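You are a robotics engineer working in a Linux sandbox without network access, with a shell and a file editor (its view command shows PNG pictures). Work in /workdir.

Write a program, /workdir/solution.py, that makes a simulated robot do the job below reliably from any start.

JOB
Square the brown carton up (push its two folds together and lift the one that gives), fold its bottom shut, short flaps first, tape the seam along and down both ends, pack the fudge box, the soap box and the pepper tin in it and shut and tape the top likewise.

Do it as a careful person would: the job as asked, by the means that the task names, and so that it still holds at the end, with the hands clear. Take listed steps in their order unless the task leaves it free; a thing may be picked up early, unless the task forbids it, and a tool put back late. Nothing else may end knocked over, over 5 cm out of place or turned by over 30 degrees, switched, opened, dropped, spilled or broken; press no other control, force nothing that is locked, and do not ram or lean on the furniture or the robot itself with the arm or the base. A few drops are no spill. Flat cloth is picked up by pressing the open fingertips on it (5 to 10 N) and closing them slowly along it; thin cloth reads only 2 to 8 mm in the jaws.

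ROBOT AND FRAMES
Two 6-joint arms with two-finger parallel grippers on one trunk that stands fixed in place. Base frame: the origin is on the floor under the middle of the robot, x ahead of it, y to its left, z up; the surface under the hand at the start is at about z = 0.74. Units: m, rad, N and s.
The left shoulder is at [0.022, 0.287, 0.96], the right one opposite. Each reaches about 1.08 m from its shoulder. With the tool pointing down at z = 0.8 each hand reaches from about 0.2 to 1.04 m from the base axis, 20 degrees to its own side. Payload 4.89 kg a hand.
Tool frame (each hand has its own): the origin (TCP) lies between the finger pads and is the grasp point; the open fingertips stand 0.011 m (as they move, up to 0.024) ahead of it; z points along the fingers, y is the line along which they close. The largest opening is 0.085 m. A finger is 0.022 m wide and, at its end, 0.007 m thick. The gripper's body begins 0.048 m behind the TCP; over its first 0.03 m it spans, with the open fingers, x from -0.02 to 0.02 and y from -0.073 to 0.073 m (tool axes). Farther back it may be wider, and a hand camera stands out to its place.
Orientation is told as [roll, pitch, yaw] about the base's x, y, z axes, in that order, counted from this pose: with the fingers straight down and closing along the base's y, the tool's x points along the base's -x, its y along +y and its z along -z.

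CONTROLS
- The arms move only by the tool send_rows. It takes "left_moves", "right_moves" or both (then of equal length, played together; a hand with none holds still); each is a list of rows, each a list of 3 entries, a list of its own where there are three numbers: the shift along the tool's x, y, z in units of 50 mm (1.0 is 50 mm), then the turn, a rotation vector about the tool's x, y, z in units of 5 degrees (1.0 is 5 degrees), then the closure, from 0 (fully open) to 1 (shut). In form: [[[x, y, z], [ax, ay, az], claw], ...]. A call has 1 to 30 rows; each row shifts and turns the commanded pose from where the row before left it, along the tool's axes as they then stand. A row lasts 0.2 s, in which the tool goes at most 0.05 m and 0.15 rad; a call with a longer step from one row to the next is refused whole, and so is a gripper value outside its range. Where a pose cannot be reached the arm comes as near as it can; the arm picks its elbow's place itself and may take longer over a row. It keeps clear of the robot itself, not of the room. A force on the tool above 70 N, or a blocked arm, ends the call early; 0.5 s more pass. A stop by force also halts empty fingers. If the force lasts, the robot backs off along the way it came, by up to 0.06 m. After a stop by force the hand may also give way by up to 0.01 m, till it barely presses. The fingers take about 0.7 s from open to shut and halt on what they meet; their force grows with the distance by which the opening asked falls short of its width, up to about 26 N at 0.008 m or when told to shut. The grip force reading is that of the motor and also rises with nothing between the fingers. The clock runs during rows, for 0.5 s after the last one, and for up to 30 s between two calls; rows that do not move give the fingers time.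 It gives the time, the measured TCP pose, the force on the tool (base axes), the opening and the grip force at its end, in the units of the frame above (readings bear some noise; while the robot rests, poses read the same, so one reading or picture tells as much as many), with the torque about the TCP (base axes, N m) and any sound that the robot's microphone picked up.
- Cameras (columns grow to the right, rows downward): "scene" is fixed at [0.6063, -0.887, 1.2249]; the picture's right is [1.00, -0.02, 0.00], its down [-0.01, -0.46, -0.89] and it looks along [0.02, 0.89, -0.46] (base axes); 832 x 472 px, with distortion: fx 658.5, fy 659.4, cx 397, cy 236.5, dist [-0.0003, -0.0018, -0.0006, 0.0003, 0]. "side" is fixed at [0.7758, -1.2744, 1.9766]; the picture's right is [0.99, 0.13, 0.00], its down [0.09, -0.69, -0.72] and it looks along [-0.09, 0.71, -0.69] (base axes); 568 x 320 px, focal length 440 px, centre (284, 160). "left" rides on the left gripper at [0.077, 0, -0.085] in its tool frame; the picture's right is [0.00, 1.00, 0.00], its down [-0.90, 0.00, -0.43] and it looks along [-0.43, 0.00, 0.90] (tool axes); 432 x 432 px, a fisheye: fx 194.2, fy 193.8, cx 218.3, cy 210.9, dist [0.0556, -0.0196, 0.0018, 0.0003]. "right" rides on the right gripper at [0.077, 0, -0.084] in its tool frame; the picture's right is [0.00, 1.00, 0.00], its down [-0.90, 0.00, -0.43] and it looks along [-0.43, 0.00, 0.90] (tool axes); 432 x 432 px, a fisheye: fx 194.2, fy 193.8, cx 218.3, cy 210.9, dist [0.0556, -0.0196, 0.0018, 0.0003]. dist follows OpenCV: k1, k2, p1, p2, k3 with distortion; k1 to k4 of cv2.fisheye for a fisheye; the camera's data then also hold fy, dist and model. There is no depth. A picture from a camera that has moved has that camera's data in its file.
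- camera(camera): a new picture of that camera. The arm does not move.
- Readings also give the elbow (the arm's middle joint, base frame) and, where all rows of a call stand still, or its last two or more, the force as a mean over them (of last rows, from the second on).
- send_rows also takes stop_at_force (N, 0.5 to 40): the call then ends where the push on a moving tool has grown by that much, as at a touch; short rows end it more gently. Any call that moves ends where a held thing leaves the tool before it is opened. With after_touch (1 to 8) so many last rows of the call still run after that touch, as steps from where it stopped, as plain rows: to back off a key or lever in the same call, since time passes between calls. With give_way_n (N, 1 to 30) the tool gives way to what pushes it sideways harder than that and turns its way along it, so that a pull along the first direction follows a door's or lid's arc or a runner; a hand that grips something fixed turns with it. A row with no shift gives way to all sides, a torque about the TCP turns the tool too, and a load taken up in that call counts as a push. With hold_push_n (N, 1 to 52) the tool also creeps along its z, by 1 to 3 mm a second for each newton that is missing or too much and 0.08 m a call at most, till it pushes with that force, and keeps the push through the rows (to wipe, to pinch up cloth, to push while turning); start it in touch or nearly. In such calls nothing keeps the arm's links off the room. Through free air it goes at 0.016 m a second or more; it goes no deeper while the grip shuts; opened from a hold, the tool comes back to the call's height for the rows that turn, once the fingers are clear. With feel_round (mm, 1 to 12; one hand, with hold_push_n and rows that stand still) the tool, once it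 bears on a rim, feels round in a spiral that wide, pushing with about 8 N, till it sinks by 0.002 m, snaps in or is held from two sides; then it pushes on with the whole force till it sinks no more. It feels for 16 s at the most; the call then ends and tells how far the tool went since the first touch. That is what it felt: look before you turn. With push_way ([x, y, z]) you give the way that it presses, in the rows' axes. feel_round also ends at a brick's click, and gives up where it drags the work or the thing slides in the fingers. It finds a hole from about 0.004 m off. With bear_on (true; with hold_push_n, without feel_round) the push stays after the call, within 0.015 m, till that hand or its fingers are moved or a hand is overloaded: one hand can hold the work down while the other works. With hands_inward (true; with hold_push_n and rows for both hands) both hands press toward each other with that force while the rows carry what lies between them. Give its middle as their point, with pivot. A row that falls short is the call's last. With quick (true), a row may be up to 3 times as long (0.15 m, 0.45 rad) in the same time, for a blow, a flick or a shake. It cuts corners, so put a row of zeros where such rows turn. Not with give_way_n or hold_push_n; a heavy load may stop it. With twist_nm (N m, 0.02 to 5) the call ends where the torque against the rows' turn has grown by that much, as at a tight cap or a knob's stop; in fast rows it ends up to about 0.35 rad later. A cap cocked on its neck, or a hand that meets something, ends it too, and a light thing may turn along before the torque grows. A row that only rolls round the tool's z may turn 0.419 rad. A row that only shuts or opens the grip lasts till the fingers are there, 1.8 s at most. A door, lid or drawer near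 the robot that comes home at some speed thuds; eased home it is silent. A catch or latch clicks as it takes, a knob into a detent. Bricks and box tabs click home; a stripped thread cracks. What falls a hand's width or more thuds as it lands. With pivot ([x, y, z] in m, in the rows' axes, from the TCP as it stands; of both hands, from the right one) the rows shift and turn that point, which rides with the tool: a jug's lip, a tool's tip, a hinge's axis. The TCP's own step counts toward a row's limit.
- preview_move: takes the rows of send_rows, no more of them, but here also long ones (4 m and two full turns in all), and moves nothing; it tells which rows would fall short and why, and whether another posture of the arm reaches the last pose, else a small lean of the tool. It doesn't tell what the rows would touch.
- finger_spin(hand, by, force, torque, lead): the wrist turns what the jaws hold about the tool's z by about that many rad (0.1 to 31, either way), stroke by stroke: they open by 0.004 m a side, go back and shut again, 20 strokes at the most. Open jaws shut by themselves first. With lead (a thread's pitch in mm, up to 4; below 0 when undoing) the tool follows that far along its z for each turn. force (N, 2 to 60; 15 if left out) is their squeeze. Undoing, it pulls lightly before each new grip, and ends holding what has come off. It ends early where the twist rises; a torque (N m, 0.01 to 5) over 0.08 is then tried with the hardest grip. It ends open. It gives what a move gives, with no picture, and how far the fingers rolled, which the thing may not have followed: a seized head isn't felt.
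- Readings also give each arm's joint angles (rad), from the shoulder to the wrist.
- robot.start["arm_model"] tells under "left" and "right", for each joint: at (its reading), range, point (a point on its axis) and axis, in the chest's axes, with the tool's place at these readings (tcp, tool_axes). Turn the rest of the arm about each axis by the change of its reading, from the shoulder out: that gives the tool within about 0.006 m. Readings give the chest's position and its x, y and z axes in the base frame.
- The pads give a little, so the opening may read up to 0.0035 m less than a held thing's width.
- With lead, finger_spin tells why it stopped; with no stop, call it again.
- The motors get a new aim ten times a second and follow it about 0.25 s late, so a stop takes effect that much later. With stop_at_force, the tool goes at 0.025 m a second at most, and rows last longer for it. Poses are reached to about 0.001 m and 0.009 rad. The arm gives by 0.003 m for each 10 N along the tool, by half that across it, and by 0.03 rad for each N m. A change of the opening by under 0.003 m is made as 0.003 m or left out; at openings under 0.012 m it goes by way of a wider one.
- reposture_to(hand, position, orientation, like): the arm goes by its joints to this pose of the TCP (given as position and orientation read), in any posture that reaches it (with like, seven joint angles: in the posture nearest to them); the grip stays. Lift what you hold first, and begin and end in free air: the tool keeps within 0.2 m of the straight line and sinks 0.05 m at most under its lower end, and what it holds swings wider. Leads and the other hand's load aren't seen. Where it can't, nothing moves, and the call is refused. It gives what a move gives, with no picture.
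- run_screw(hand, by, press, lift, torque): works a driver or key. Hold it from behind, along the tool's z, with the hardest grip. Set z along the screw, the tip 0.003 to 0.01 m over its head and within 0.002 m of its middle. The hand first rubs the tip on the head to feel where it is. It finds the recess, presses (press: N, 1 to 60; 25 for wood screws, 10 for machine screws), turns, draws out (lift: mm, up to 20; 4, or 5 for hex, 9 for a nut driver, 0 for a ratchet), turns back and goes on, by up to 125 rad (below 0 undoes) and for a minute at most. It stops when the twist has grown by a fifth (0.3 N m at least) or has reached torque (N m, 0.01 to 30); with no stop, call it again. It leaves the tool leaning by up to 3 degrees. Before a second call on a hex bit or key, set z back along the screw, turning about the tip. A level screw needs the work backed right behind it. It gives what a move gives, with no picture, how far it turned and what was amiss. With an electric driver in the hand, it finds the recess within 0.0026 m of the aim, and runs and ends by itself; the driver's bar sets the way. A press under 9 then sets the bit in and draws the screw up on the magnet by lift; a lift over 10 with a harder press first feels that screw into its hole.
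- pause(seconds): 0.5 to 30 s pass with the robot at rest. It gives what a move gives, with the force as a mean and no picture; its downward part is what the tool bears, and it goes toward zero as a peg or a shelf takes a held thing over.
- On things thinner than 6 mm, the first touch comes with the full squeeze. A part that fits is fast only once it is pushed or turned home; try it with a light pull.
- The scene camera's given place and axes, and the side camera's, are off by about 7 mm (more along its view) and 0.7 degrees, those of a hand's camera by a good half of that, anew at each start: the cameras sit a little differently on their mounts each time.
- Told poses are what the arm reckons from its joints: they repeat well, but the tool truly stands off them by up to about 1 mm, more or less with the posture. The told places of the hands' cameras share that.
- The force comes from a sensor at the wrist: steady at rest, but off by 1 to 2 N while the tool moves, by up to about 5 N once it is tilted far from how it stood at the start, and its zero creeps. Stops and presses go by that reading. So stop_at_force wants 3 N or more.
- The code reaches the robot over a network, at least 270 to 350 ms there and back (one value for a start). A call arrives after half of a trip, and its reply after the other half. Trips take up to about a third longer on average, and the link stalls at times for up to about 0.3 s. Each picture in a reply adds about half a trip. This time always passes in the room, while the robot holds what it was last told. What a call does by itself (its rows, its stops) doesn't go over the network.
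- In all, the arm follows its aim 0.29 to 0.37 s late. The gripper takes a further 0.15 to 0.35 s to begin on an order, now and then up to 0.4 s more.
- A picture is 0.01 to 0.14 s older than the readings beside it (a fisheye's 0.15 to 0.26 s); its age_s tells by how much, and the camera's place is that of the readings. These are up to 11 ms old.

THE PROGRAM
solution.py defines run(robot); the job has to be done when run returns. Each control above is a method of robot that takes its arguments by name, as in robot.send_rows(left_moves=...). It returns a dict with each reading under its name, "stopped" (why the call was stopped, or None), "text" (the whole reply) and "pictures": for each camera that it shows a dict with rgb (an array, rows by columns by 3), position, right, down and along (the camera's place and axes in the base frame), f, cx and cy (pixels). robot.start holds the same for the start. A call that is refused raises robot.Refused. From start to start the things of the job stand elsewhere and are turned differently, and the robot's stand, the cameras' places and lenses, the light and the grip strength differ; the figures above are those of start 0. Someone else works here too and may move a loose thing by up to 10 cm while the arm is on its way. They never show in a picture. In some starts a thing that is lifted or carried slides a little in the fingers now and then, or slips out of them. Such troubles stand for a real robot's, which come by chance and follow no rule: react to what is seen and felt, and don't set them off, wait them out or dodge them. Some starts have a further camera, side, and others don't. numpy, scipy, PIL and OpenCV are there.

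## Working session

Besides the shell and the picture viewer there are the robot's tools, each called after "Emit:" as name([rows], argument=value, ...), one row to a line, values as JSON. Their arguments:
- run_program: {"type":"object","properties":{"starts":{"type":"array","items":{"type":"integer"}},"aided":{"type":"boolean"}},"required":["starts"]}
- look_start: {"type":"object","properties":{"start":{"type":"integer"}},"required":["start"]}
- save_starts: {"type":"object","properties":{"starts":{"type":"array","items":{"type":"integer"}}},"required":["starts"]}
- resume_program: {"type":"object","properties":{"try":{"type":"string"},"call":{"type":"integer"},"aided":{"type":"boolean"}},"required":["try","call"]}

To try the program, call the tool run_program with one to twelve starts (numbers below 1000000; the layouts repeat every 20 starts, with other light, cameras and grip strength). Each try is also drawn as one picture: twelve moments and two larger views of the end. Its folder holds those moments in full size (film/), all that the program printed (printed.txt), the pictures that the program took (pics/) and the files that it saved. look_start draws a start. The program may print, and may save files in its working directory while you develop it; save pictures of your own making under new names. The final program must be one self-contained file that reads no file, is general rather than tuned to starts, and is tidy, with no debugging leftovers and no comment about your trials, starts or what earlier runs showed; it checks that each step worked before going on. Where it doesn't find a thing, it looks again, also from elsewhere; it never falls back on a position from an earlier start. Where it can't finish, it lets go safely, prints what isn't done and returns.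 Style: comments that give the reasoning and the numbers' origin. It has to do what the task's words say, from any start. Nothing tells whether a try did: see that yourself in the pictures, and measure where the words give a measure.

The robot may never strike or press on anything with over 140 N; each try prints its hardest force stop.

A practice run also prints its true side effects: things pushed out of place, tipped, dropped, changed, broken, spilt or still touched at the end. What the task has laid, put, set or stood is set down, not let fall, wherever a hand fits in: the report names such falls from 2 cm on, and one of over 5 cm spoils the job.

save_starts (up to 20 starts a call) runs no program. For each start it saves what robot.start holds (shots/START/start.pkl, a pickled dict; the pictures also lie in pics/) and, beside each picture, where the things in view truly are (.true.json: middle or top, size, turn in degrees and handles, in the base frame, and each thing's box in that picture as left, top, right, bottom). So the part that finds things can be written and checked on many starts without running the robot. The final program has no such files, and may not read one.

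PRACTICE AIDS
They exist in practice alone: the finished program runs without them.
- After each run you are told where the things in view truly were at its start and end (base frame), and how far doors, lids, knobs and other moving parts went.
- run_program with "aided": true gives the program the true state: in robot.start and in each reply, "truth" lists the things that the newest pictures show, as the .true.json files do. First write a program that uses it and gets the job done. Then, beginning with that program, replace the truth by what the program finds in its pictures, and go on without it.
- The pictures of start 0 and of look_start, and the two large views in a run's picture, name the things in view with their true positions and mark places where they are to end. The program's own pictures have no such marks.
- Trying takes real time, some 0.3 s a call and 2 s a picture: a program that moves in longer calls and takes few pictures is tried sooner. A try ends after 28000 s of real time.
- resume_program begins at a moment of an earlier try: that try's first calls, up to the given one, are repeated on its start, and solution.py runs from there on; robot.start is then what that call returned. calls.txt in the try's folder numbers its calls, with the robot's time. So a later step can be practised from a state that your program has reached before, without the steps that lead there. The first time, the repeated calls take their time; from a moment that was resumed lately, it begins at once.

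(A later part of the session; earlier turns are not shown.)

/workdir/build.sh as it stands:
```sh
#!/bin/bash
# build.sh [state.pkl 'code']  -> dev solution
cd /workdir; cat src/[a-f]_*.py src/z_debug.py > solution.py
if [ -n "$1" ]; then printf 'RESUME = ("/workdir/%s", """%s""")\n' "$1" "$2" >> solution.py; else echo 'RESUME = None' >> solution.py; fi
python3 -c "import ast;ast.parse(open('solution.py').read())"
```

```bash
cd /workdir && cat src/e_poses.py
```

```text
# --------------------------------------------------------- the hands' poses
# Pure geometry, shared by the planning and the moves. Angles here are in degrees.

HALF_OPEN, HALF_OPEN_TIP = 0.45, 0.0212     # a closure, and how far the tips then stand ahead of the TCP
FINGER = 0.011                              # half a finger's width
HALF_FLAT, SHORT_WALL = 0.205, 0.17


def tip_pose(tip, up, camera_side, closure=HALF_OPEN):
    """The pose that has the fingertips at a point and the hand along up from there."""
    ahead = np.interp(closure, [0, HALF_OPEN, 1], [0.011, HALF_OPEN_TIP, 0.024])
    return tip + ahead * up, tool(-up, camera_side), closure


def vantage(hand, target, distance, tilt, bearing=0.0, roll=0.0):
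    """The camera looks at a target from its own shoulder's side, past the fingers."""
    home = SHOULDER[hand] - target
    side = axes((0, 0, np.arctan2(home[1], home[0]) + rad(bearing)))[0]
    up = lean(side, tilt)
    rotation = turn(rad(roll) * up) @ tool(-up, side)
    return target + distance * up - rotation @ CAMERA, rotation, 0.0


def allowing(pose, slip):
    """The pose that puts a thing, slid along the tool's z and x and turned about its y, where pose would."""
    rotation = pose[1] @ turn(-slip[2] * EY)
    return pose[0] - rotation @ [slip[1], 0, slip[0]], rotation


def on_flat(flat, height):
    """Both hands over the flat carton's walls, to slide it."""
    x = axes(flat)[0]
    return {hand: tip_pose(spot(flat, s * 0.12, 0, height), lean(s * x, 5), s * x) for hand, s in SIDE.items()}


def at_folds(flat, out, height=0.003):
    """Both hands beside the flat carton's two folds, the cameras turned away from it."""
    x = axes(flat)[0]
    return {hand: tip_pose(spot(flat, s * (HALF_FLAT + FINGER + out), 0, height), Z, s * x)
            for hand, s in SIDE.items()}


def leaning_back(touching, x):
    """The left hand leans 14 degrees about its tips' inner edge, to make room for the rising wall."""
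    edge = touching[0] + FINGER * x - HALF_OPEN_TIP * Z
    q = turn(rad(14) * np.cross(x, Z))
    return edge + q @ (touching[0] - edge) + 0.003 * Z, q @ touching[1]


def raising(touching, x, angle):
    """The right hand carries its fold round the arc of the short wall.

    The creases give at 20 to 30 N, which takes 26 mm of the arms' and the card's spring;
    higher up little is needed. The hand leans over the fold, so that it cannot slip under.
    """
    fold = np.r_[(touching[0] - FINGER * x)[:2], TABLE + 0.0125]
    hinge = fold - SHORT_WALL * x - 0.009 * Z
    squeeze = np.interp(angle, [3, 6, 15, 30, 45, 70, 85, 100, 120], [26, 24, 12, 4, 2, 3, 5, 5, 2]) / 1000
    over = np.interp(angle, [20, 80, 135], [0, 45, 55])
    point = (hinge + (SHORT_WALL - squeeze) * lean(x, 90 - angle)
             + np.interp(angle, [3, 45], [0, 0.0035]) * lean(x, 90 - over))
    q = turn(rad(over) * np.cross(x, Z))
    return point + q @ (touching[0] - fold), q @ touching[1]


CLAMP = 0.005       # how far the hands aim inside the walls; that makes about 19 N


def clamping(hand, place, level, pitch, out):
    """A hand on the middle of its short wall, leaning 22 degrees clear of the flaps."""
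    x, y = axes(place)
    x = SIDE[hand] * x
    up = np.cos(rad(22)) * lean(y, pitch) + np.sin(rad(22)) * x
    edge = spot(place, 0, 0, level) + (HALF_LENGTH + out) * x
    return tip_pose(edge + FINGER * tool(-up, x)[:, 0], up, x, 0.2)


def carrying(hand, pitch, start, end, high, turned):
    """A hand's way from beside the carton at start to beside it at end, each a place and a level.

    The yaw changes last: with its hand pitched far, the right wrist's last joint is near its end.
    """
    places = np.linspace(start[0], np.r_[end[0][:2], start[0][2]], 10)
    return ([clamping(hand, *start, pitch, out) for out in (0.03, -CLAMP)]
            + [clamping(hand, place, high, pitch + turned * k / 9, -CLAMP) for k, place in enumerate(places)]
            + [clamping(hand, end[0], level, pitch + turned, out)
               for level, out in ((high, -CLAMP), (end[1] + 0.012, -CLAMP), (end[1], 0.03))])


def over_walls(place, top):
    x = axes(place)[0]
    return {hand: tip_pose(spot(place, s * (HALF_LENGTH + 0.04), 0, top + 0.03), Z, s * x, 0.2) for hand, s in SIDE.items()}


def on_flap(middle, out, hinge, angle, radius, leant):
    """Fingertips on a flap's outer face, radius from its hinge."""
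    normal, up = lean(out, 90 - angle), lean(out, leant)
    across = FINGER * abs(tool(-up, out)[:, 0] @ normal)
    tip = middle + hinge[0] * out + hinge[1] * Z + radius * lean(-out, angle) + (0.002 + across) * normal
    return tip_pose(tip, up, out)


def on_short_flaps(place, level, angle):
    """Near the middle the hands lean apart, or they would meet."""
    leant = np.interp(angle, [0, 60, 140, 152], [0, 11, 11, 8])
    return {hand: on_flap(spot(place, 0, 0, level), s * axes(place)[0], SHORT_HINGE, angle, 0.062, leant)
            for hand, s in SIDE.items()}


def on_long_flaps(place, level, angle):
    """The left hand has the far flap and the right hand the near one."""
    leant = np.interp(angle, [0, 60, 90], [0, 14, 16])
    return {hand: on_flap(spot(place, 0, 0, level), -s * axes(place)[1], LONG_HINGE, angle, 0.058, leant)
            for hand, s in SIDE.items()}


def astride(place, level, above):
    """The left hand, open, with a finger on each long flap and room for the gun on its right."""
    x = axes(place)[0]
    return tip_pose(spot(place, -0.02, 0, level + HALF_HEIGHT + above), lean(-x, 10), -x, 0.08)


def beside_tape(place, level, above, x=0.05, y=0.05):
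    """The left hand on the far flap, behind the gun."""
    far = axes(place)[1]
    return tip_pose(spot(place, x, y, level + HALF_HEIGHT + above), lean(far, 12), far, 0.3)


def out_of_the_way(place, level):
    """The left hand while the gun goes by."""
    return beside_tape(place, level, 0.05, -0.02, 0.12)


# In the gun's own axes, from the middle of its width: the grip and the roller's axle.
# Gripped at 45 degrees, it can be picked up lying and used nose down.
GUN_MID = 0.029
GUN_GRIP = np.array([-0.052, -0.017, 0.002]), tool(EX - Z, EX + Z)
ROLLER = np.array([0.1415, -0.0495, 0])
GUN_BALLS = np.array([[u, -0.017, 0, 0.017] for u in np.arange(-0.14, -0.02, 0.02)]
                     + [[0.038, 0.01, 0, 0.058], [0.105, -0.028, 0, 0.025], [0.135, -0.045, 0, 0.022]])
# The nose's angle from straight down, towards +x. The blade follows the roller and touches
# a wall at 42 degrees or less; it clears the carton's edge from 56 on.
NOSE_START, NOSE_END, NOSE_CUT = -10, 58, 30


def on_gun(gun, above=0.0):
    frame = np.array([*axes(gun), Z]).T
    return spot(gun, 0, 0, GUN_MID + above) + frame @ GUN_GRIP[0], frame @ GUN_GRIP[1]


def of_gun(pose, points):
    """Where points of the gun are while the hand holds it at a pose."""
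    return pose[0] + (points - GUN_GRIP[0]) @ (pose[1] @ GUN_GRIP[1].T).T


def gun_balls(pose):
    return np.c_[of_gun(pose, GUN_BALLS[:, :3]), GUN_BALLS[:, 3]]


def rolling(place, level, x, z, nose):
    """The right hand, when the roller's axle is at (x, z) from the carton's middle, over the seam."""
    along, across = axes(place)
    forward = -lean(-along, nose)
    frame = np.c_[forward, np.cross(-across, forward), -across]
    return spot(place, x, 0, level + z) + frame @ (GUN_GRIP[0] - ROLLER), frame @ GUN_GRIP[1]


def give(nose):
    """How far the roller gives way (m per N, in x and z): the arm's own 0.2 mm, and 0.034 rad per N m."""
    u, v, _ = ROLLER - GUN_GRIP[0]
    c, s = np.cos(rad(nose)), np.sin(rad(nose))
    lever = np.array([u * c - v * s, u * s + v * c])
    return 0.0002 * np.eye(2) + 0.034 * np.outer(lever, lever)


# The way of the roller's axle, as (x, z, nose) from the carton's middle. The tape starts and
# ends 65 mm below the top. The roller would catch on the ends of the flaps, so it goes round
# the two edges through the air, AIR off the card, and the tape bends round them behind it.
WALL_X, TOP_Z, LEG_Z, AIR = HALF_LENGTH + 0.012, HALF_HEIGHT + 0.012, -0.0125, 0.007
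UP_THE_END = [(WALL_X, z, NOSE_START) for z in (LEG_Z, 0.005, 0.025, 0.042)]
ONTO_THE_TOP = [(x, TOP_Z, NOSE_START) for x in (0.116, 0.1, 0.08, 0.06)]
ALONG_THE_TOP = [(x, TOP_Z, nose) for x, nose in ((0.04, -10), (0.015, -10), (-0.01, -3), (-0.035, 8), (-0.06, 21),
                                                  (-0.085, 35), (-0.103, 47), (-0.116, 54))]
DOWN_THE_END = [(-WALL_X, z, NOSE_END) for z in (0.042, 0.025, 0.005, LEG_Z)]
ROUND_THE_EDGE = np.array([(WALL_X + AIR, 0.044), (WALL_X + AIR, TOP_Z - 0.003), (WALL_X - 0.003, TOP_Z + AIR),
                           (0.116, TOP_Z + AIR)])


# The short flaps must be bent far down to stay shut, and only a strip 0.07 m wide across
# the carton's middle is out of their way. So the fudge goes on the floor there, and the soap
# and the tin on the fudge. For each: its y in the carton, the height of its foot, the side
# (+y or -y) that the camera is on, how far from its middle it is gripped and how far the
# hand leans. The last three keep the camera and the wrist off the long flaps.
FLOOR = 0.004
PACKING = {'fudge box': (0.0, FLOOR, 1, -0.028, 0), 'soap box': (-0.036, 0.04, 1, 0.004, 0),
           'pepper tin': (0.043, 0.04, -1, 0.0, 8)}
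CARRY_HEIGHT = 0.22     # of their feet, 30 mm over the open flaps


def on_goods(name, place, foot, aside=0.0):
    """The left hand on one of the goods, its camera on the side of the place's +x."""
    x, (*_, offset, leant) = axes(place)[0], PACKING[name]
    return spot(place, offset, aside, foot + GOODS[name][1][2] - 0.006), tool(-lean(x, leant), x)


def packed(name, place):
    y, _, side, _, _ = PACKING[name]
    return moved(place, 0, y, side * np.pi / 2)


# ------------------------------------------------------------------ planning

def best(candidates, margins, enough=0.015):
    """The first candidate whose least margin is enough, else the one where it is greatest."""
    choice, top = None, -np.inf
    for candidate in candidates:
        least = np.inf
        for margin in margins(candidate):
            least = min(least, margin)
            if least <= top:
                break
        if least > top:
            choice, top = candidate, least
        if top >= enough:
            break
    return choice, top


def nearest_first(places, place):
    # A radian moves the carton's ends by about 0.2 m.
    return places[np.argsort(norm((places - place) * [1, 1, 0.2]))]


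class Room:
    """What the arms must keep clear of, and the choice of places to work at."""

    def __init__(self, table, depth=0.33):
        self.table, self.depth = table, depth
        self.gun = self.board = None
        self.goods = {}

    def gap_to_fixed(self, body):
        d = self.depth
        blocks = [([0, 0, -0.05], [0.93, 0.7, 0]),                  # the table
                  ([0.93, -0.16, -0.05], [2, 0.7, 0.04]),           # the next one, with its things
                  ([0.19, d, 0], [0.8, 0.7, 0.1]),                  # the leaflet, which leans back
                  ([0.19, d + 0.035, 0], [0.8, 0.7, 0.19]), ([0.19, d + 0.07, 0], [0.8, 0.7, 0.27]),
                  ([0, 0.44, 0], [0.3, 0.7, 0.13]),                 # the bag
                  ([0, 0.41, 0.62], [2, 0.7, 0.72]), ([-0.5, 0.69, 0], [2, 0.8, 1])]    # a shelf and the wall
        stand = [([-0.11, -0.56, -0.1], [0.17, 0.56, 0.06]), ([-0.12, -0.05, 0], [-0.02, 0.05, 0.7]),
                 ([-0.12, -0.125, 0.66], [0.02, 0.125, 0.8])]         # the robot's beam, mast and head
        return min(gap_to_blocks(body, self.table, blocks), gap_to_blocks(body, np.zeros(3), stand))

    def gap_to_loose(self, body, gun=True):
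        gaps = [1.0]
        for name, place in self.goods.items():
            half = np.array(GOODS[name][1]) / [2, 2, 1] + BOARD * Z
            gaps.append(gap_to_blocks(body, place, [(-half, half)]))
        if self.board is not None:
            gaps.append(gap_to_blocks(body, self.board, [([-0.08, -0.165, 0], [0.08, 0.165, BOARD])]))
        if gun and self.gun is not None:
            gaps.append(gap(body, gun_balls(on_gun(self.gun))))
        return min(gaps)

    def margin(self, poses, with_gun=False, apart_by=0.045):
        """By how much some poses, held at one time, are in reach and clear; below 0 if not."""
        margins, bodies = [], {}
        for hand, pose in poses.items():
            q = joints(hand, pose)
            if q is None:
                return -1.0
            bodies[hand] = balls(hand, q)
            if hand == 'right' and with_gun:
                bodies[hand] = np.vstack([bodies[hand], gun_balls(pose)[:-2]])
            # A wrist that comes within 0.16 m of its own shoulder's column is stopped.
            margins.append(gap(bodies[hand][14:], np.array([[*SHOULDER[hand] - h * Z, 0.11] for h in (0, 0.08)])))
            # A tenth of a radian to a stretched arm or a joint's end counts as a centimetre.
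            margins += [0.1 * min(q[2] - 0.25, (q - JOINT_MIN).min(), (JOINT_MAX - q).min()),
                        self.gap_to_fixed(bodies[hand]) - 0.01,
                        self.gap_to_loose(np.vstack([bodies[hand], fingers(pose)]), not with_gun) + 0.003]
        if len(bodies) == 2:
            margins.append(gap(*bodies.values()) - apart_by)
        return min(margins)

    def standing_margins(self, place, half_width=HALF_WIDTH, half_length=HALF_LENGTH):
        rim = to_base(place, grid(span(half_length, half_length / 8), span(half_width, half_width / 6), [0.02]))
        yield to_own(self.table, spot(place))[1] - HALF_WIDTH - 0.02
        yield self.depth - to_own(self.table, rim)[:, 1].max()
        yield self.gap_to_loose(np.c_[rim, np.full(len(rim), 0.012)]) + 0.005

    def squaring_margins(self, flat):
        x, touching = axes(flat)[0], at_folds(flat, 0)
        yield from self.standing_margins(flat, 0.135, HALF_FLAT)
        yield self.margin(at_folds(flat, 0.012))
        yield self.margin(at_folds(flat, 0.012, 0.12))
        yield self.margin({'left': leaning_back(touching['left'], x), 'right': raising(touching['right'], x, 88)})
        yield self.margin({'right': raising(touching['right'], x, 135)})
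        tube = moved(flat, -SHORT_WALL / 2)
        yield to_own(self.table, spot(tube))[1] - HALF_WIDTH - 0.02
        yield self.margin(over_walls(tube, 2 * HALF_WIDTH))

    def work_margins(self, place, lower):
        """The margins of all that is done to the carton's upper end at a place, one at a time."""
        state = State(OPEN, lower, False)
        level = state.level
        yield to_own(self.table, to_base(place, rectangle(2 * HALF_LENGTH, 2 * HALF_WIDTH, 0)))[:, 1].min()
        yield from self.standing_margins(place)
        holding = beside_tape(place, level, 0)
        for x, z, nose in ((-0.135, 0.06, NOSE_END), (-0.137, -0.015, NOSE_END), (-0.105, 0.065, NOSE_END - 10),
                           (-0.165, -0.015, NOSE_CUT)):
            yield self.margin({'left': holding, 'right': rolling(place, level, x, z, nose)}, True)
        yield self.margin({'left': astride(place, level, 0),
                           'right': rolling(place, level, 0.07, 0.065, NOSE_START)}, True, 0.01)
        yield self.margin({'right': rolling(place, level, 0.17, 0, NOSE_START)}, True)
        for name in self.goods if lower == SHUT else ():
            for foot in (PACKING[name][1], CARRY_HEIGHT):
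                yield self.margin({'left': on_goods(name, packed(name, place), foot)})
        for poses in (over_walls(place, state.top), on_short_flaps(place, level + 0.08, -25),
                      on_short_flaps(place, level, 110),
                      on_long_flaps(place, level + 0.075, -15), on_long_flaps(place, level, -15),
                      on_long_flaps(place, level, 90)):
            yield self.margin(poses, apart_by=0.02)

    def places_near(self, wish):
        spots = grid(np.arange(0.34, 0.57, 0.02), np.arange(0.11, 0.24, 0.02), rad(np.arange(-60, -9, 5)))
        places = np.c_[to_base(self.table, spots * [1, 1, 0])[:, :2], spots[:, 2]]
        return np.vstack([wish, nearest_first(places, wish)])

    def work_place(self, lower):
        """Best, the carton stands about mid-table with its length 25 degrees off the robot's ahead."""
        wish = np.r_[spot(self.table, 0.44, 0.15)[:2], rad(-25)]
        place, margin = best(self.places_near(wish), lambda place: self.work_margins(place, lower), 0.012)
        require(margin > -0.01, 'there is no room to work on the carton')
        return place

    def carrying_plan(self, start, end, high, turned):
        """For both hands the way with the most upright pitch that has room, and the least margin."""
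        pitches = sorted(range(-85, 35 - turned // 2, 5), key=lambda pitch: abs(pitch + turned / 2))
        keys = (11, -1, 0, 12, 2, 3, 4, 5, 6, 7, 9) if turned else (-1, 0, 2, 12)
        ways, least = {}, 1.0
        for hand in HANDS[::-1]:
            ways[hand], margin = best((carrying(hand, pitch, start, end, high, turned) for pitch in pitches),
                                      lambda way: (self.margin({h: w[k] for h, w in {**ways, hand: way}.items()})
                                                   for k in keys), min(least, 0.015))
            least = min(least, margin)
            if least < -0.01:
                break
        return ways, least

    def landing(self, start, wish, level, high, turned):
        """Where to set the carton down: as near to a wish as both arms' reach allows."""
        def margins(place):
            yield from self.standing_margins(place, 0.136 if level == HALF_WIDTH else HALF_WIDTH)
            yield self.margin(over_walls(place, level + 0.136))
            yield self.carrying_plan(start, (place, level), high, turned)[1]

        return best(self.places_near(wish)[:100], margins, 0.006)

    def turning_place(self, level, then, high):
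        """Where the carton can be turned without moving it."""
        def margins(place):
            yield from self.standing_margins(place, 0.136)
            yield self.carrying_plan((place, level), (place, then), high, 90)[1]

        return best(self.places_near(np.r_[spot(self.table, 0.46, 0.17)[:2], rad(-50)]), margins, 0.012)[0]

    def watching(self, target, hands=HANDS, aside=50):
        """Cameras on a target from two sides, as far back as the room allows."""
        bearing = {'left': 0, 'right': aside}
        options = ({hand: vantage(hand, target, distance, tilt, bearing[hand] * part) for hand in hands}
                   for distance in (0.42, 0.38) for tilt in (42, 32) for part in (1, 0.5))
        return best(options, lambda poses: [self.margin(poses)])[0]

    def surveying(self):
        """Each camera over its half of the table, at three turns and tilts of the wrist."""
        for tilt, bearing, roll in ((22, -40, -25), (22, 40, 25), (10, 0, 0)):
            options = ({hand: vantage(hand, spot(self.table, x, y), 0.35, tilt, bearing, roll)
                        for hand, x in zip(HANDS, (0.24, 0.66))} for y in (0.18, 0.14, 0.1, 0.06))
            yield best(options, lambda poses: [self.margin(poses)])[0]

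    def way_to_pick(self, name, place, foot, carton):
        """The turn of the hand, and how far aside of the middle it comes down, so that it has room."""
        others = copy.copy(self)
        others.goods = {other: where for other, where in self.goods.items() if other != name}
        corners = rectangle(2 * HALF_LENGTH, 2 * HALF_WIDTH, 0)
        walls = [(np.minimum(a, b), np.maximum(a, b) + State(OPEN, SHUT, False).top * Z) for a, b in ring(corners)]

        def margins(way):
            for height in (foot, foot + 0.06, CARRY_HEIGHT):
                pose = on_goods(name, way[0], height, way[1]) + (0,)
                yield others.margin({'left': pose})
                if joints('left', pose) is not None:
                    yield gap_to_blocks(np.vstack([balls('left', joints('left', pose)), fingers(pose)]), carton, walls)

        turns = span(np.pi, np.pi / 6) if name == 'pepper tin' else [0, np.pi]
        outward = unit(spot(place) - SHOULDER['left'])
        places = sorted((moved(place, yaw=yaw) for yaw in turns), key=lambda p: axes(p)[0] @ outward)
        return best(((p, aside) for aside in (0, -0.009, 0.009) for p in places), margins, 0.005)[0]
```

```bash
cd /workdir && ./build.sh && tail -3 solution.py
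```

```text
    except Exception as e:
        log('FAILED', repr(e), '' if isinstance(e, Trouble) else _tb.format_exc()[-900:]); _b.print('FAILED', repr(e))
RESUME = None
```

Emit:
run_program(starts=[13,0,6,8], aided=true)

```text
start 13: the program ran to its end; ended at 697 s after 361 calls; force stops 0; side effects: none; picture: runs/025_start13/film.png
truly, at the start (base frame, m): brown carton middle [0.633, -0.018, 0.742], turned -45.0 degrees; fudge box middle [0.385, 0.103, 0.767], turned -45.0 degrees; brown carton inside top [0.601, -0.049, 0.828], turned -45.0 degrees; soap box middle [0.463, 0.18, 0.766], turned -45.0 degrees; pepper tin middle [0.541, 0.258, 0.768], turned -45.0 degrees; brown carton back bottom flap middle [0.687, -0.204, 0.752], turned to 0.0 degrees (shut 90.0, open 0.0); brown carton right bottom flap middle [0.714, -0.226, 0.745], turned to -0.0 degrees (shut 90.0, open 0.0); brown carton back wall middle [0.753, -0.138, 0.752], turned to 178.0 degrees (shut 90.0, open 0.0); open gear bag middle [0.654, 0.421, 0.794]; brown carton back top flap middle [0.819, -0.071, 0.752], turned to 0.0 degrees (shut 90.0, open 0.0); brown carton front bottom flap middle [0.567, -0.084, 0.742], turned to 0.0 degrees (shut 90.0, open 0.0); narrow board middle [0.463, 0.18, 0.744], turned -45.0 degrees; brown carton left bottom flap middle [0.544, -0.056, 0.749], turned to 0.0 degrees (shut 90.0, open 0.0); red tape gun middle [0.936, -0.301, 0.769], turned 45.0 degrees; brown carton left wall middle [0.608, 0.007, 0.749], turned to 2.0 degrees (shut 90.0, open 0.0); brown carton front top flap middle [0.699, 0.049, 0.742], turned to 0.0 degrees (shut 90.0, open 0.0)
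truly, at the end (base frame, m): brown carton middle [0.676, 0.01, 0.792], turned -25.0 degrees; fudge box middle [0.385, 0.103, 0.767], turned -45.0 degrees; brown carton inside top [0.64, -0.069, 0.748], turned -25.0 degrees; soap box middle [0.463, 0.18, 0.766], turned -45.0 degrees; pepper tin middle [0.541, 0.258, 0.768], turned -45.0 degrees; brown carton left top flap middle [0.531, -0.018, 0.882], turned to 1.4 degrees (shut 90.0, open 0.0); brown carton right top flap middle [0.75, -0.12, 0.882], turned to 1.4 degrees (shut 90.0, open 0.0); brown carton front top flap middle [0.676, 0.01, 0.886], turned to 0.5 degrees (shut 90.0, open 0.0); brown carton left wall middle [0.53, -0.018, 0.792], turned to 89.5 degrees (shut 90.0, open 0.0); brown carton right wall middle [0.751, -0.12, 0.792], turned to 89.5 degrees (shut 90.0, open 0.0); brown carton back top flap middle [0.605, -0.147, 0.886], turned to 0.8 degrees (shut 90.0, open 0.0); red tape gun middle [0.938, -0.301, 0.769], turned 45.0 degrees; brown carton left bottom flap middle [0.569, -0.036, 0.746], turned to 89.8 degrees (shut 90.0, open 0.0); narrow board middle [0.463, 0.18, 0.744], turned -45.0 degrees; brown carton right bottom flap middle [0.712, -0.102, 0.748], turned to 93.2 degrees (shut 90.0, open 0.0); brown carton front bottom flap middle [0.658, -0.029, 0.742], turned to 90.1 degrees (shut 90.0, open 0.0)
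truly, parts that move: brown carton back bottom flap turns from 90 (shut) to 0 (open) degrees: 0 at the start, 0 to 90.3 on the way, 90 at the end; brown carton right bottom flap turns from 90 (shut) to 0 (open) degrees: -0 at the start, -0 to 160 on the way, 93.2 at the end; brown carton back wall turns from 90 (shut) to 0 (open) degrees: 178 at the start, 45.6 to 178 on the way, 90.5 at the end; brown carton back top flap turns from 90 (shut) to 0 (open) degrees: 0 at the start, 0 to 2.2 on the way, 0.8 at the end; brown carton front bottom flap turns from 90 (shut) to 0 (open) degrees: 0 at the start, 0 to 90.3 on the way, 90.1 at the end; brown carton left bottom flap turns from 90 (shut) to 0 (open) degrees: 0 at the start, 0 to 142.7 on the way, 89.8 at the end; brown carton left wall turns from 90 (shut) to 0 (open) degrees: 2 at the start, 2 to 134.4 on the way, 89.5 at the end; brown carton front top flap turns from 90 (shut) to 0 (open) degrees: 0 at the start, 0 to 0.9 on the way, 0.5 at the end
pack, try 1: the fudge box is not found
pack, try 2: the fudge box is not found
pack, try 3: the fudge box is not found
pack, try 4: the fudge box is not found
pack, try 5: the fudge box is not found
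pack, try 6: the fudge box is not found
FAILED Trouble('the fudge box is not found')

start 0: the program ran to its end; ended at 458 s after 216 calls; force stops 0; side effects: none; picture: runs/025_start0/film.png
truly, at the start (base frame, m): brown carton middle [0.611, -0.115, 0.742], turned -37.0 degrees; fudge box middle [0.351, -0.02, 0.767], turned -36.0 degrees; brown carton inside top [0.585, -0.151, 0.828], turned -37.0 degrees; soap box middle [0.415, 0.07, 0.766], turned -36.0 degrees; pepper tin middle [0.479, 0.16, 0.768], turned -36.0 degrees; open gear bag middle [0.619, 0.315, 0.794]; narrow board middle [0.415, 0.07, 0.744], turned -36.0 degrees; brown carton back bottom flap middle [0.69, -0.292, 0.752], turned to 0.0 degrees (shut 90.0, open 0.0); brown carton left top flap middle [0.637, -0.022, 0.749], turned to 0.0 degrees (shut 90.0, open 0.0); brown carton right bottom flap middle [0.721, -0.31, 0.745], turned to -0.0 degrees (shut 90.0, open 0.0); brown carton front bottom flap middle [0.555, -0.19, 0.742], turned to 0.0 degrees (shut 90.0, open 0.0); brown carton front top flap middle [0.668, -0.04, 0.742], turned to 0.0 degrees (shut 90.0, open 0.0); brown carton left bottom flap middle [0.529, -0.166, 0.749], turned to 0.0 degrees (shut 90.0, open 0.0); brown carton left wall middle [0.583, -0.094, 0.749], turned to 2.0 degrees (shut 90.0, open 0.0); brown carton back wall middle [0.747, -0.218, 0.752], turned to 178.0 degrees (shut 90.0, open 0.0); brown carton right wall middle [0.775, -0.239, 0.745], turned to 2.0 degrees (shut 90.0, open 0.0)
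truly, at the end (base frame, m): brown carton middle [0.498, -0.209, 0.876], turned -29.0 degrees; fudge box middle [0.351, -0.02, 0.767], turned -36.0 degrees; brown carton inside top [0.541, -0.133, 0.921], turned -29.0 degrees; soap box middle [0.415, 0.07, 0.766], turned -36.0 degrees; pepper tin middle [0.479, 0.16, 0.768], turned -36.0 degrees; brown carton back bottom flap middle [0.568, -0.088, 0.953], turned to 53.4 degrees (shut 90.0, open 0.0); brown carton left bottom flap middle [0.473, -0.095, 0.923], turned to 90.0 degrees (shut 90.0, open 0.0); brown carton front bottom flap middle [0.515, -0.179, 0.953], turned to 53.4 degrees (shut 90.0, open 0.0); brown carton left wall middle [0.435, -0.074, 0.876], turned to 89.3 degrees (shut 90.0, open 0.0); brown carton back wall middle [0.585, -0.058, 0.876], turned to 90.7 degrees (shut 90.0, open 0.0); brown carton right bottom flap middle [0.61, -0.172, 0.921], turned to 92.3 degrees (shut 90.0, open 0.0); brown carton right wall middle [0.648, -0.193, 0.876], turned to 89.3 degrees (shut 90.0, open 0.0); brown carton left top flap middle [0.435, -0.074, 0.787], turned to 0.0 degrees (shut 90.0, open 0.0); brown carton back top flap middle [0.584, -0.059, 0.783], turned to 1.3 degrees (shut 90.0, open 0.0); red tape gun middle [0.872, -0.361, 0.769], turned 37.0 degrees; brown carton front top flap middle [0.499, -0.208, 0.783], turned to 0.8 degrees (shut 90.0, open 0.0)
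truly, parts that move: brown carton back bottom flap turns from 90 (shut) to 0 (open) degrees: 0 at the start, 0 to 90.3 on the way, 53.4 at the end; brown carton left top flap turns from 90 (shut) to 0 (open) degrees: 0 at the start, 0 to 0 on the way, 0 at the end; brown carton right bottom flap turns from 90 (shut) to 0 (open) degrees: -0 at the start, -0 to 153 on the way, 92.3 at the end; brown carton front bottom flap turns from 90 (shut) to 0 (open) degrees: 0 at the start, 0 to 90.3 on the way, 53.4 at the end; brown carton front top flap turns from 90 (shut) to 0 (open) degrees: 0 at the start, 0 to 1.1 on the way, 0.8 at the end; brown carton left bottom flap turns from 90 (shut) to 0 (open) degrees: 0 at the start, 0 to 148.9 on the way, 90 at the end; brown carton left wall turns from 90 (shut) to 0 (open) degrees: 2 at the start, 2 to 134.5 on the way, 89.3 at the end; brown carton back wall turns from 90 (shut) to 0 (open) degrees: 178 at the start, 45.5 to 178 on the way, 90.7 at the end
tape, try 1: the flaps are not shut under the hand
tape, try 2: the flaps are not shut under the hand
tape, try 3: the flaps are not shut under the hand
FAILED Trouble('the flaps are not shut under the hand')

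start 6: the program ran to its end; ended at 456 s after 220 calls; force stops 1, the hardest at 76 N; side effects: none; picture: runs/025_start6/film.png
truly, at the start (base frame, m): brown carton middle [0.436, -0.131, 0.742], turned -72.0 degrees; fudge box middle [0.44, 0.16, 0.767], turned -88.0 degrees; brown carton inside top [0.394, -0.144, 0.828], turned -72.0 degrees; soap box middle [0.55, 0.163, 0.766], turned -88.0 degrees; pepper tin middle [0.66, 0.167, 0.768], turned -88.0 degrees; red tape gun middle [0.555, -0.462, 0.769], turned -3.0 degrees; narrow board middle [0.55, 0.163, 0.744], turned -88.0 degrees; open gear bag middle [0.81, 0.185, 0.794]; brown carton back top flap middle [0.577, -0.264, 0.752], turned to 0.0 degrees (shut 90.0, open 0.0); brown carton right wall middle [0.498, -0.326, 0.745], turned to 2.0 degrees (shut 90.0, open 0.0); brown carton back wall middle [0.488, -0.293, 0.752], turned to 178.0 degrees (shut 90.0, open 0.0); brown carton right bottom flap middle [0.413, -0.353, 0.745], turned to -0.0 degrees (shut 90.0, open 0.0); brown carton back bottom flap middle [0.398, -0.321, 0.752], turned to 0.0 degrees (shut 90.0, open 0.0); teal shorts middle [0.847, -0.484, 0.773], its own corners (two of the hem, then the upper outer ends) [[0.798, -0.473, 0.741], [0.804, -0.591, 0.741], [0.913, -0.605, 0.744], [0.939, -0.455, 0.743]], the middle of its top edge [0.868, -0.56, 0.741], 18% lying open; carton leaflet middle [0.847, -0.123, 0.873], turned -90.0 degrees; brown carton front top flap middle [0.526, -0.102, 0.742], turned to 0.0 degrees (shut 90.0, open 0.0)
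truly, at the end (base frame, m): brown carton middle [0.447, -0.221, 0.876], turned -27.0 degrees; fudge box middle [0.44, 0.16, 0.767], turned -88.0 degrees; brown carton inside top [0.486, -0.144, 0.921], turned -27.0 degrees; soap box middle [0.55, 0.163, 0.766], turned -88.0 degrees; pepper tin middle [0.66, 0.167, 0.768], turned -88.0 degrees; brown carton back bottom flap middle [0.512, -0.098, 0.953], turned to 53.0 degrees (shut 90.0, open 0.0); brown carton back wall middle [0.527, -0.067, 0.876], turned to 91.0 degrees (shut 90.0, open 0.0); brown carton front bottom flap middle [0.462, -0.191, 0.954], turned to 52.3 degrees (shut 90.0, open 0.0); brown carton left bottom flap middle [0.416, -0.11, 0.922], turned to 91.3 degrees (shut 90.0, open 0.0); brown carton right bottom flap middle [0.558, -0.179, 0.923], turned to 90.1 degrees (shut 90.0, open 0.0); brown carton right wall middle [0.596, -0.198, 0.876], turned to 89.0 degrees (shut 90.0, open 0.0); brown carton left wall middle [0.378, -0.09, 0.876], turned to 89.0 degrees (shut 90.0, open 0.0); brown carton back top flap middle [0.526, -0.069, 0.783], turned to 2.2 degrees (shut 90.0, open 0.0); red tape gun middle [0.555, -0.462, 0.769], turned -3.0 degrees; brown carton front top flap middle [0.447, -0.221, 0.783], turned to 0.6 degrees (shut 90.0, open 0.0); brown carton right top flap middle [0.596, -0.199, 0.787], turned to -0.0 degrees (shut 90.0, open 0.0)
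truly, parts that move: brown carton back top flap turns from 90 (shut) to 0 (open) degrees: 0 at the start, 0 to 2.4 on the way, 2.2 at the end; brown carton right wall turns from 90 (shut) to 0 (open) degrees: 2 at the start, 2 to 133.7 on the way, 89 at the end; brown carton back wall turns from 90 (shut) to 0 (open) degrees: 178 at the start, 46.3 to 178 on the way, 91 at the end; brown carton right bottom flap turns from 90 (shut) to 0 (open) degrees: -0 at the start, -0 to 149.2 on the way, 90.1 at the end; brown carton back bottom flap turns from 90 (shut) to 0 (open) degrees: 0 at the start, 0 to 90.3 on the way, 53 at the end; brown carton front top flap turns from 90 (shut) to 0 (open) degrees: 0 at the start, 0 to 0.6 on the way, 0.6 at the end; brown carton left top flap turns from 90 (shut) to 0 (open) degrees: 0 at the start, 0 to 0 on the way, 0 at the end; brown carton left wall turns from 90 (shut) to 0 (open) degrees: 2 at the start, 2 to 133.7 on the way, 89 at the end
tape, try 1: the carton is not found
tape, try 2: the carton is not found
tape, try 3: the carton is not found
FAILED Trouble('the carton is not found')

start 8: the program ran to its end; ended at 855 s after 413 calls; force stops 0; side effects: none; picture: runs/025_start8/film.png
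truly, at the start (base frame, m): brown carton middle [0.622, -0.053, 0.742], turned -50.0 degrees; fudge box middle [0.521, 0.309, 0.767], turned 134.0 degrees; brown carton inside top [0.588, -0.081, 0.828], turned -50.0 degrees; soap box middle [0.442, 0.233, 0.766], turned 134.0 degrees; pepper tin middle [0.363, 0.156, 0.768], turned 134.0 degrees; open gear bag middle [0.619, 0.386, 0.794]; carton leaflet middle [0.816, 0.142, 0.873], turned -55.0 degrees; brown carton back bottom flap middle [0.659, -0.243, 0.752], turned to 0.0 degrees (shut 90.0, open 0.0); brown carton front bottom flap middle [0.55, -0.113, 0.742], turned to 0.0 degrees (shut 90.0, open 0.0); brown carton left bottom flap middle [0.53, -0.083, 0.749], turned to 0.0 degrees (shut 90.0, open 0.0); brown carton right bottom flap middle [0.684, -0.268, 0.745], turned to -0.0 degrees (shut 90.0, open 0.0); narrow board middle [0.442, 0.233, 0.744], turned 134.0 degrees; brown carton back wall middle [0.731, -0.183, 0.752], turned to 178.0 degrees (shut 90.0, open 0.0); brown carton left wall middle [0.599, -0.026, 0.749], turned to 2.0 degrees (shut 90.0, open 0.0); brown carton right wall middle [0.753, -0.21, 0.745], turned to 2.0 degrees (shut 90.0, open 0.0); brown carton left top flap middle [0.668, 0.032, 0.749], turned to 0.0 degrees (shut 90.0, open 0.0)
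truly, at the end (base frame, m): brown carton middle [0.645, -0.019, 0.792], turned -25.0 degrees; fudge box middle [0.611, -0.098, 0.762], turned 64.0 degrees; brown carton inside top [0.608, -0.097, 0.748], turned -25.0 degrees; soap box middle [0.442, 0.233, 0.766], turned 134.0 degrees; pepper tin middle [0.363, 0.156, 0.768], turned 134.0 degrees; brown carton left top flap middle [0.5, -0.046, 0.882], turned to 1.4 degrees (shut 90.0, open 0.0); brown carton right top flap middle [0.718, -0.15, 0.882], turned to 1.4 degrees (shut 90.0, open 0.0); brown carton front top flap middle [0.645, -0.019, 0.886], turned to 0.9 degrees (shut 90.0, open 0.0); brown carton left wall middle [0.499, -0.045, 0.792], turned to 89.1 degrees (shut 90.0, open 0.0); brown carton right wall middle [0.719, -0.15, 0.792], turned to 89.1 degrees (shut 90.0, open 0.0); red tape gun middle [0.878, -0.31, 0.769], turned 44.0 degrees; brown carton back top flap middle [0.573, -0.177, 0.886], turned to -0.4 degrees (shut 90.0, open 0.0); brown carton left bottom flap middle [0.538, -0.063, 0.745], turned to 89.8 degrees (shut 90.0, open 0.0); brown carton right bottom flap middle [0.68, -0.132, 0.746], turned to 90.8 degrees (shut 90.0, open 0.0); brown carton front bottom flap middle [0.627, -0.058, 0.742], turned to 90.0 degrees (shut 90.0, open 0.0); brown carton back wall middle [0.573, -0.177, 0.792], turned to 90.9 degrees (shut 90.0, open 0.0)
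truly, parts that move: brown carton back bottom flap turns from 90 (shut) to 0 (open) degrees: 0 at the start, 0 to 90.4 on the way, 90.1 at the end; brown carton front bottom flap turns from 90 (shut) to 0 (open) degrees: 0 at the start, 0 to 90.3 on the way, 90 at the end; brown carton left bottom flap turns from 90 (shut) to 0 (open) degrees: 0 at the start, 0 to 146.5 on the way, 89.8 at the end; brown carton right bottom flap turns from 90 (shut) to 0 (open) degrees: -0 at the start, -0 to 156 on the way, 90.8 at the end; brown carton back wall turns from 90 (shut) to 0 (open) degrees: 178 at the start, 45.4 to 178 on the way, 90.9 at the end; brown carton left wall turns from 90 (shut) to 0 (open) degrees: 2 at the start, 2 to 134.6 on the way, 89.1 at the end; brown carton right wall turns from 90 (shut) to 0 (open) degrees: 2 at the start, 2 to 134.6 on the way, 89.1 at the end; brown carton left top flap turns from 90 (shut) to 0 (open) degrees: 0 at the start, 0 to 5.1 on the way, 1.4 at the end
tape, try 1: the flaps are not shut under the hand
turn over, try 1: what the hand held has left it
pack, try 1: the soap box is not between the fingers
pack, try 2: the soap box is not between the fingers
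pack, try 3: the soap box is not between the fingers
pack, try 4: the soap box is not between the fingers
pack, try 5: the soap box is not between the fingers
pack, try 6: the soap box is not between the fingers
FAILED Trouble('the soap box is not between the fingers')
```

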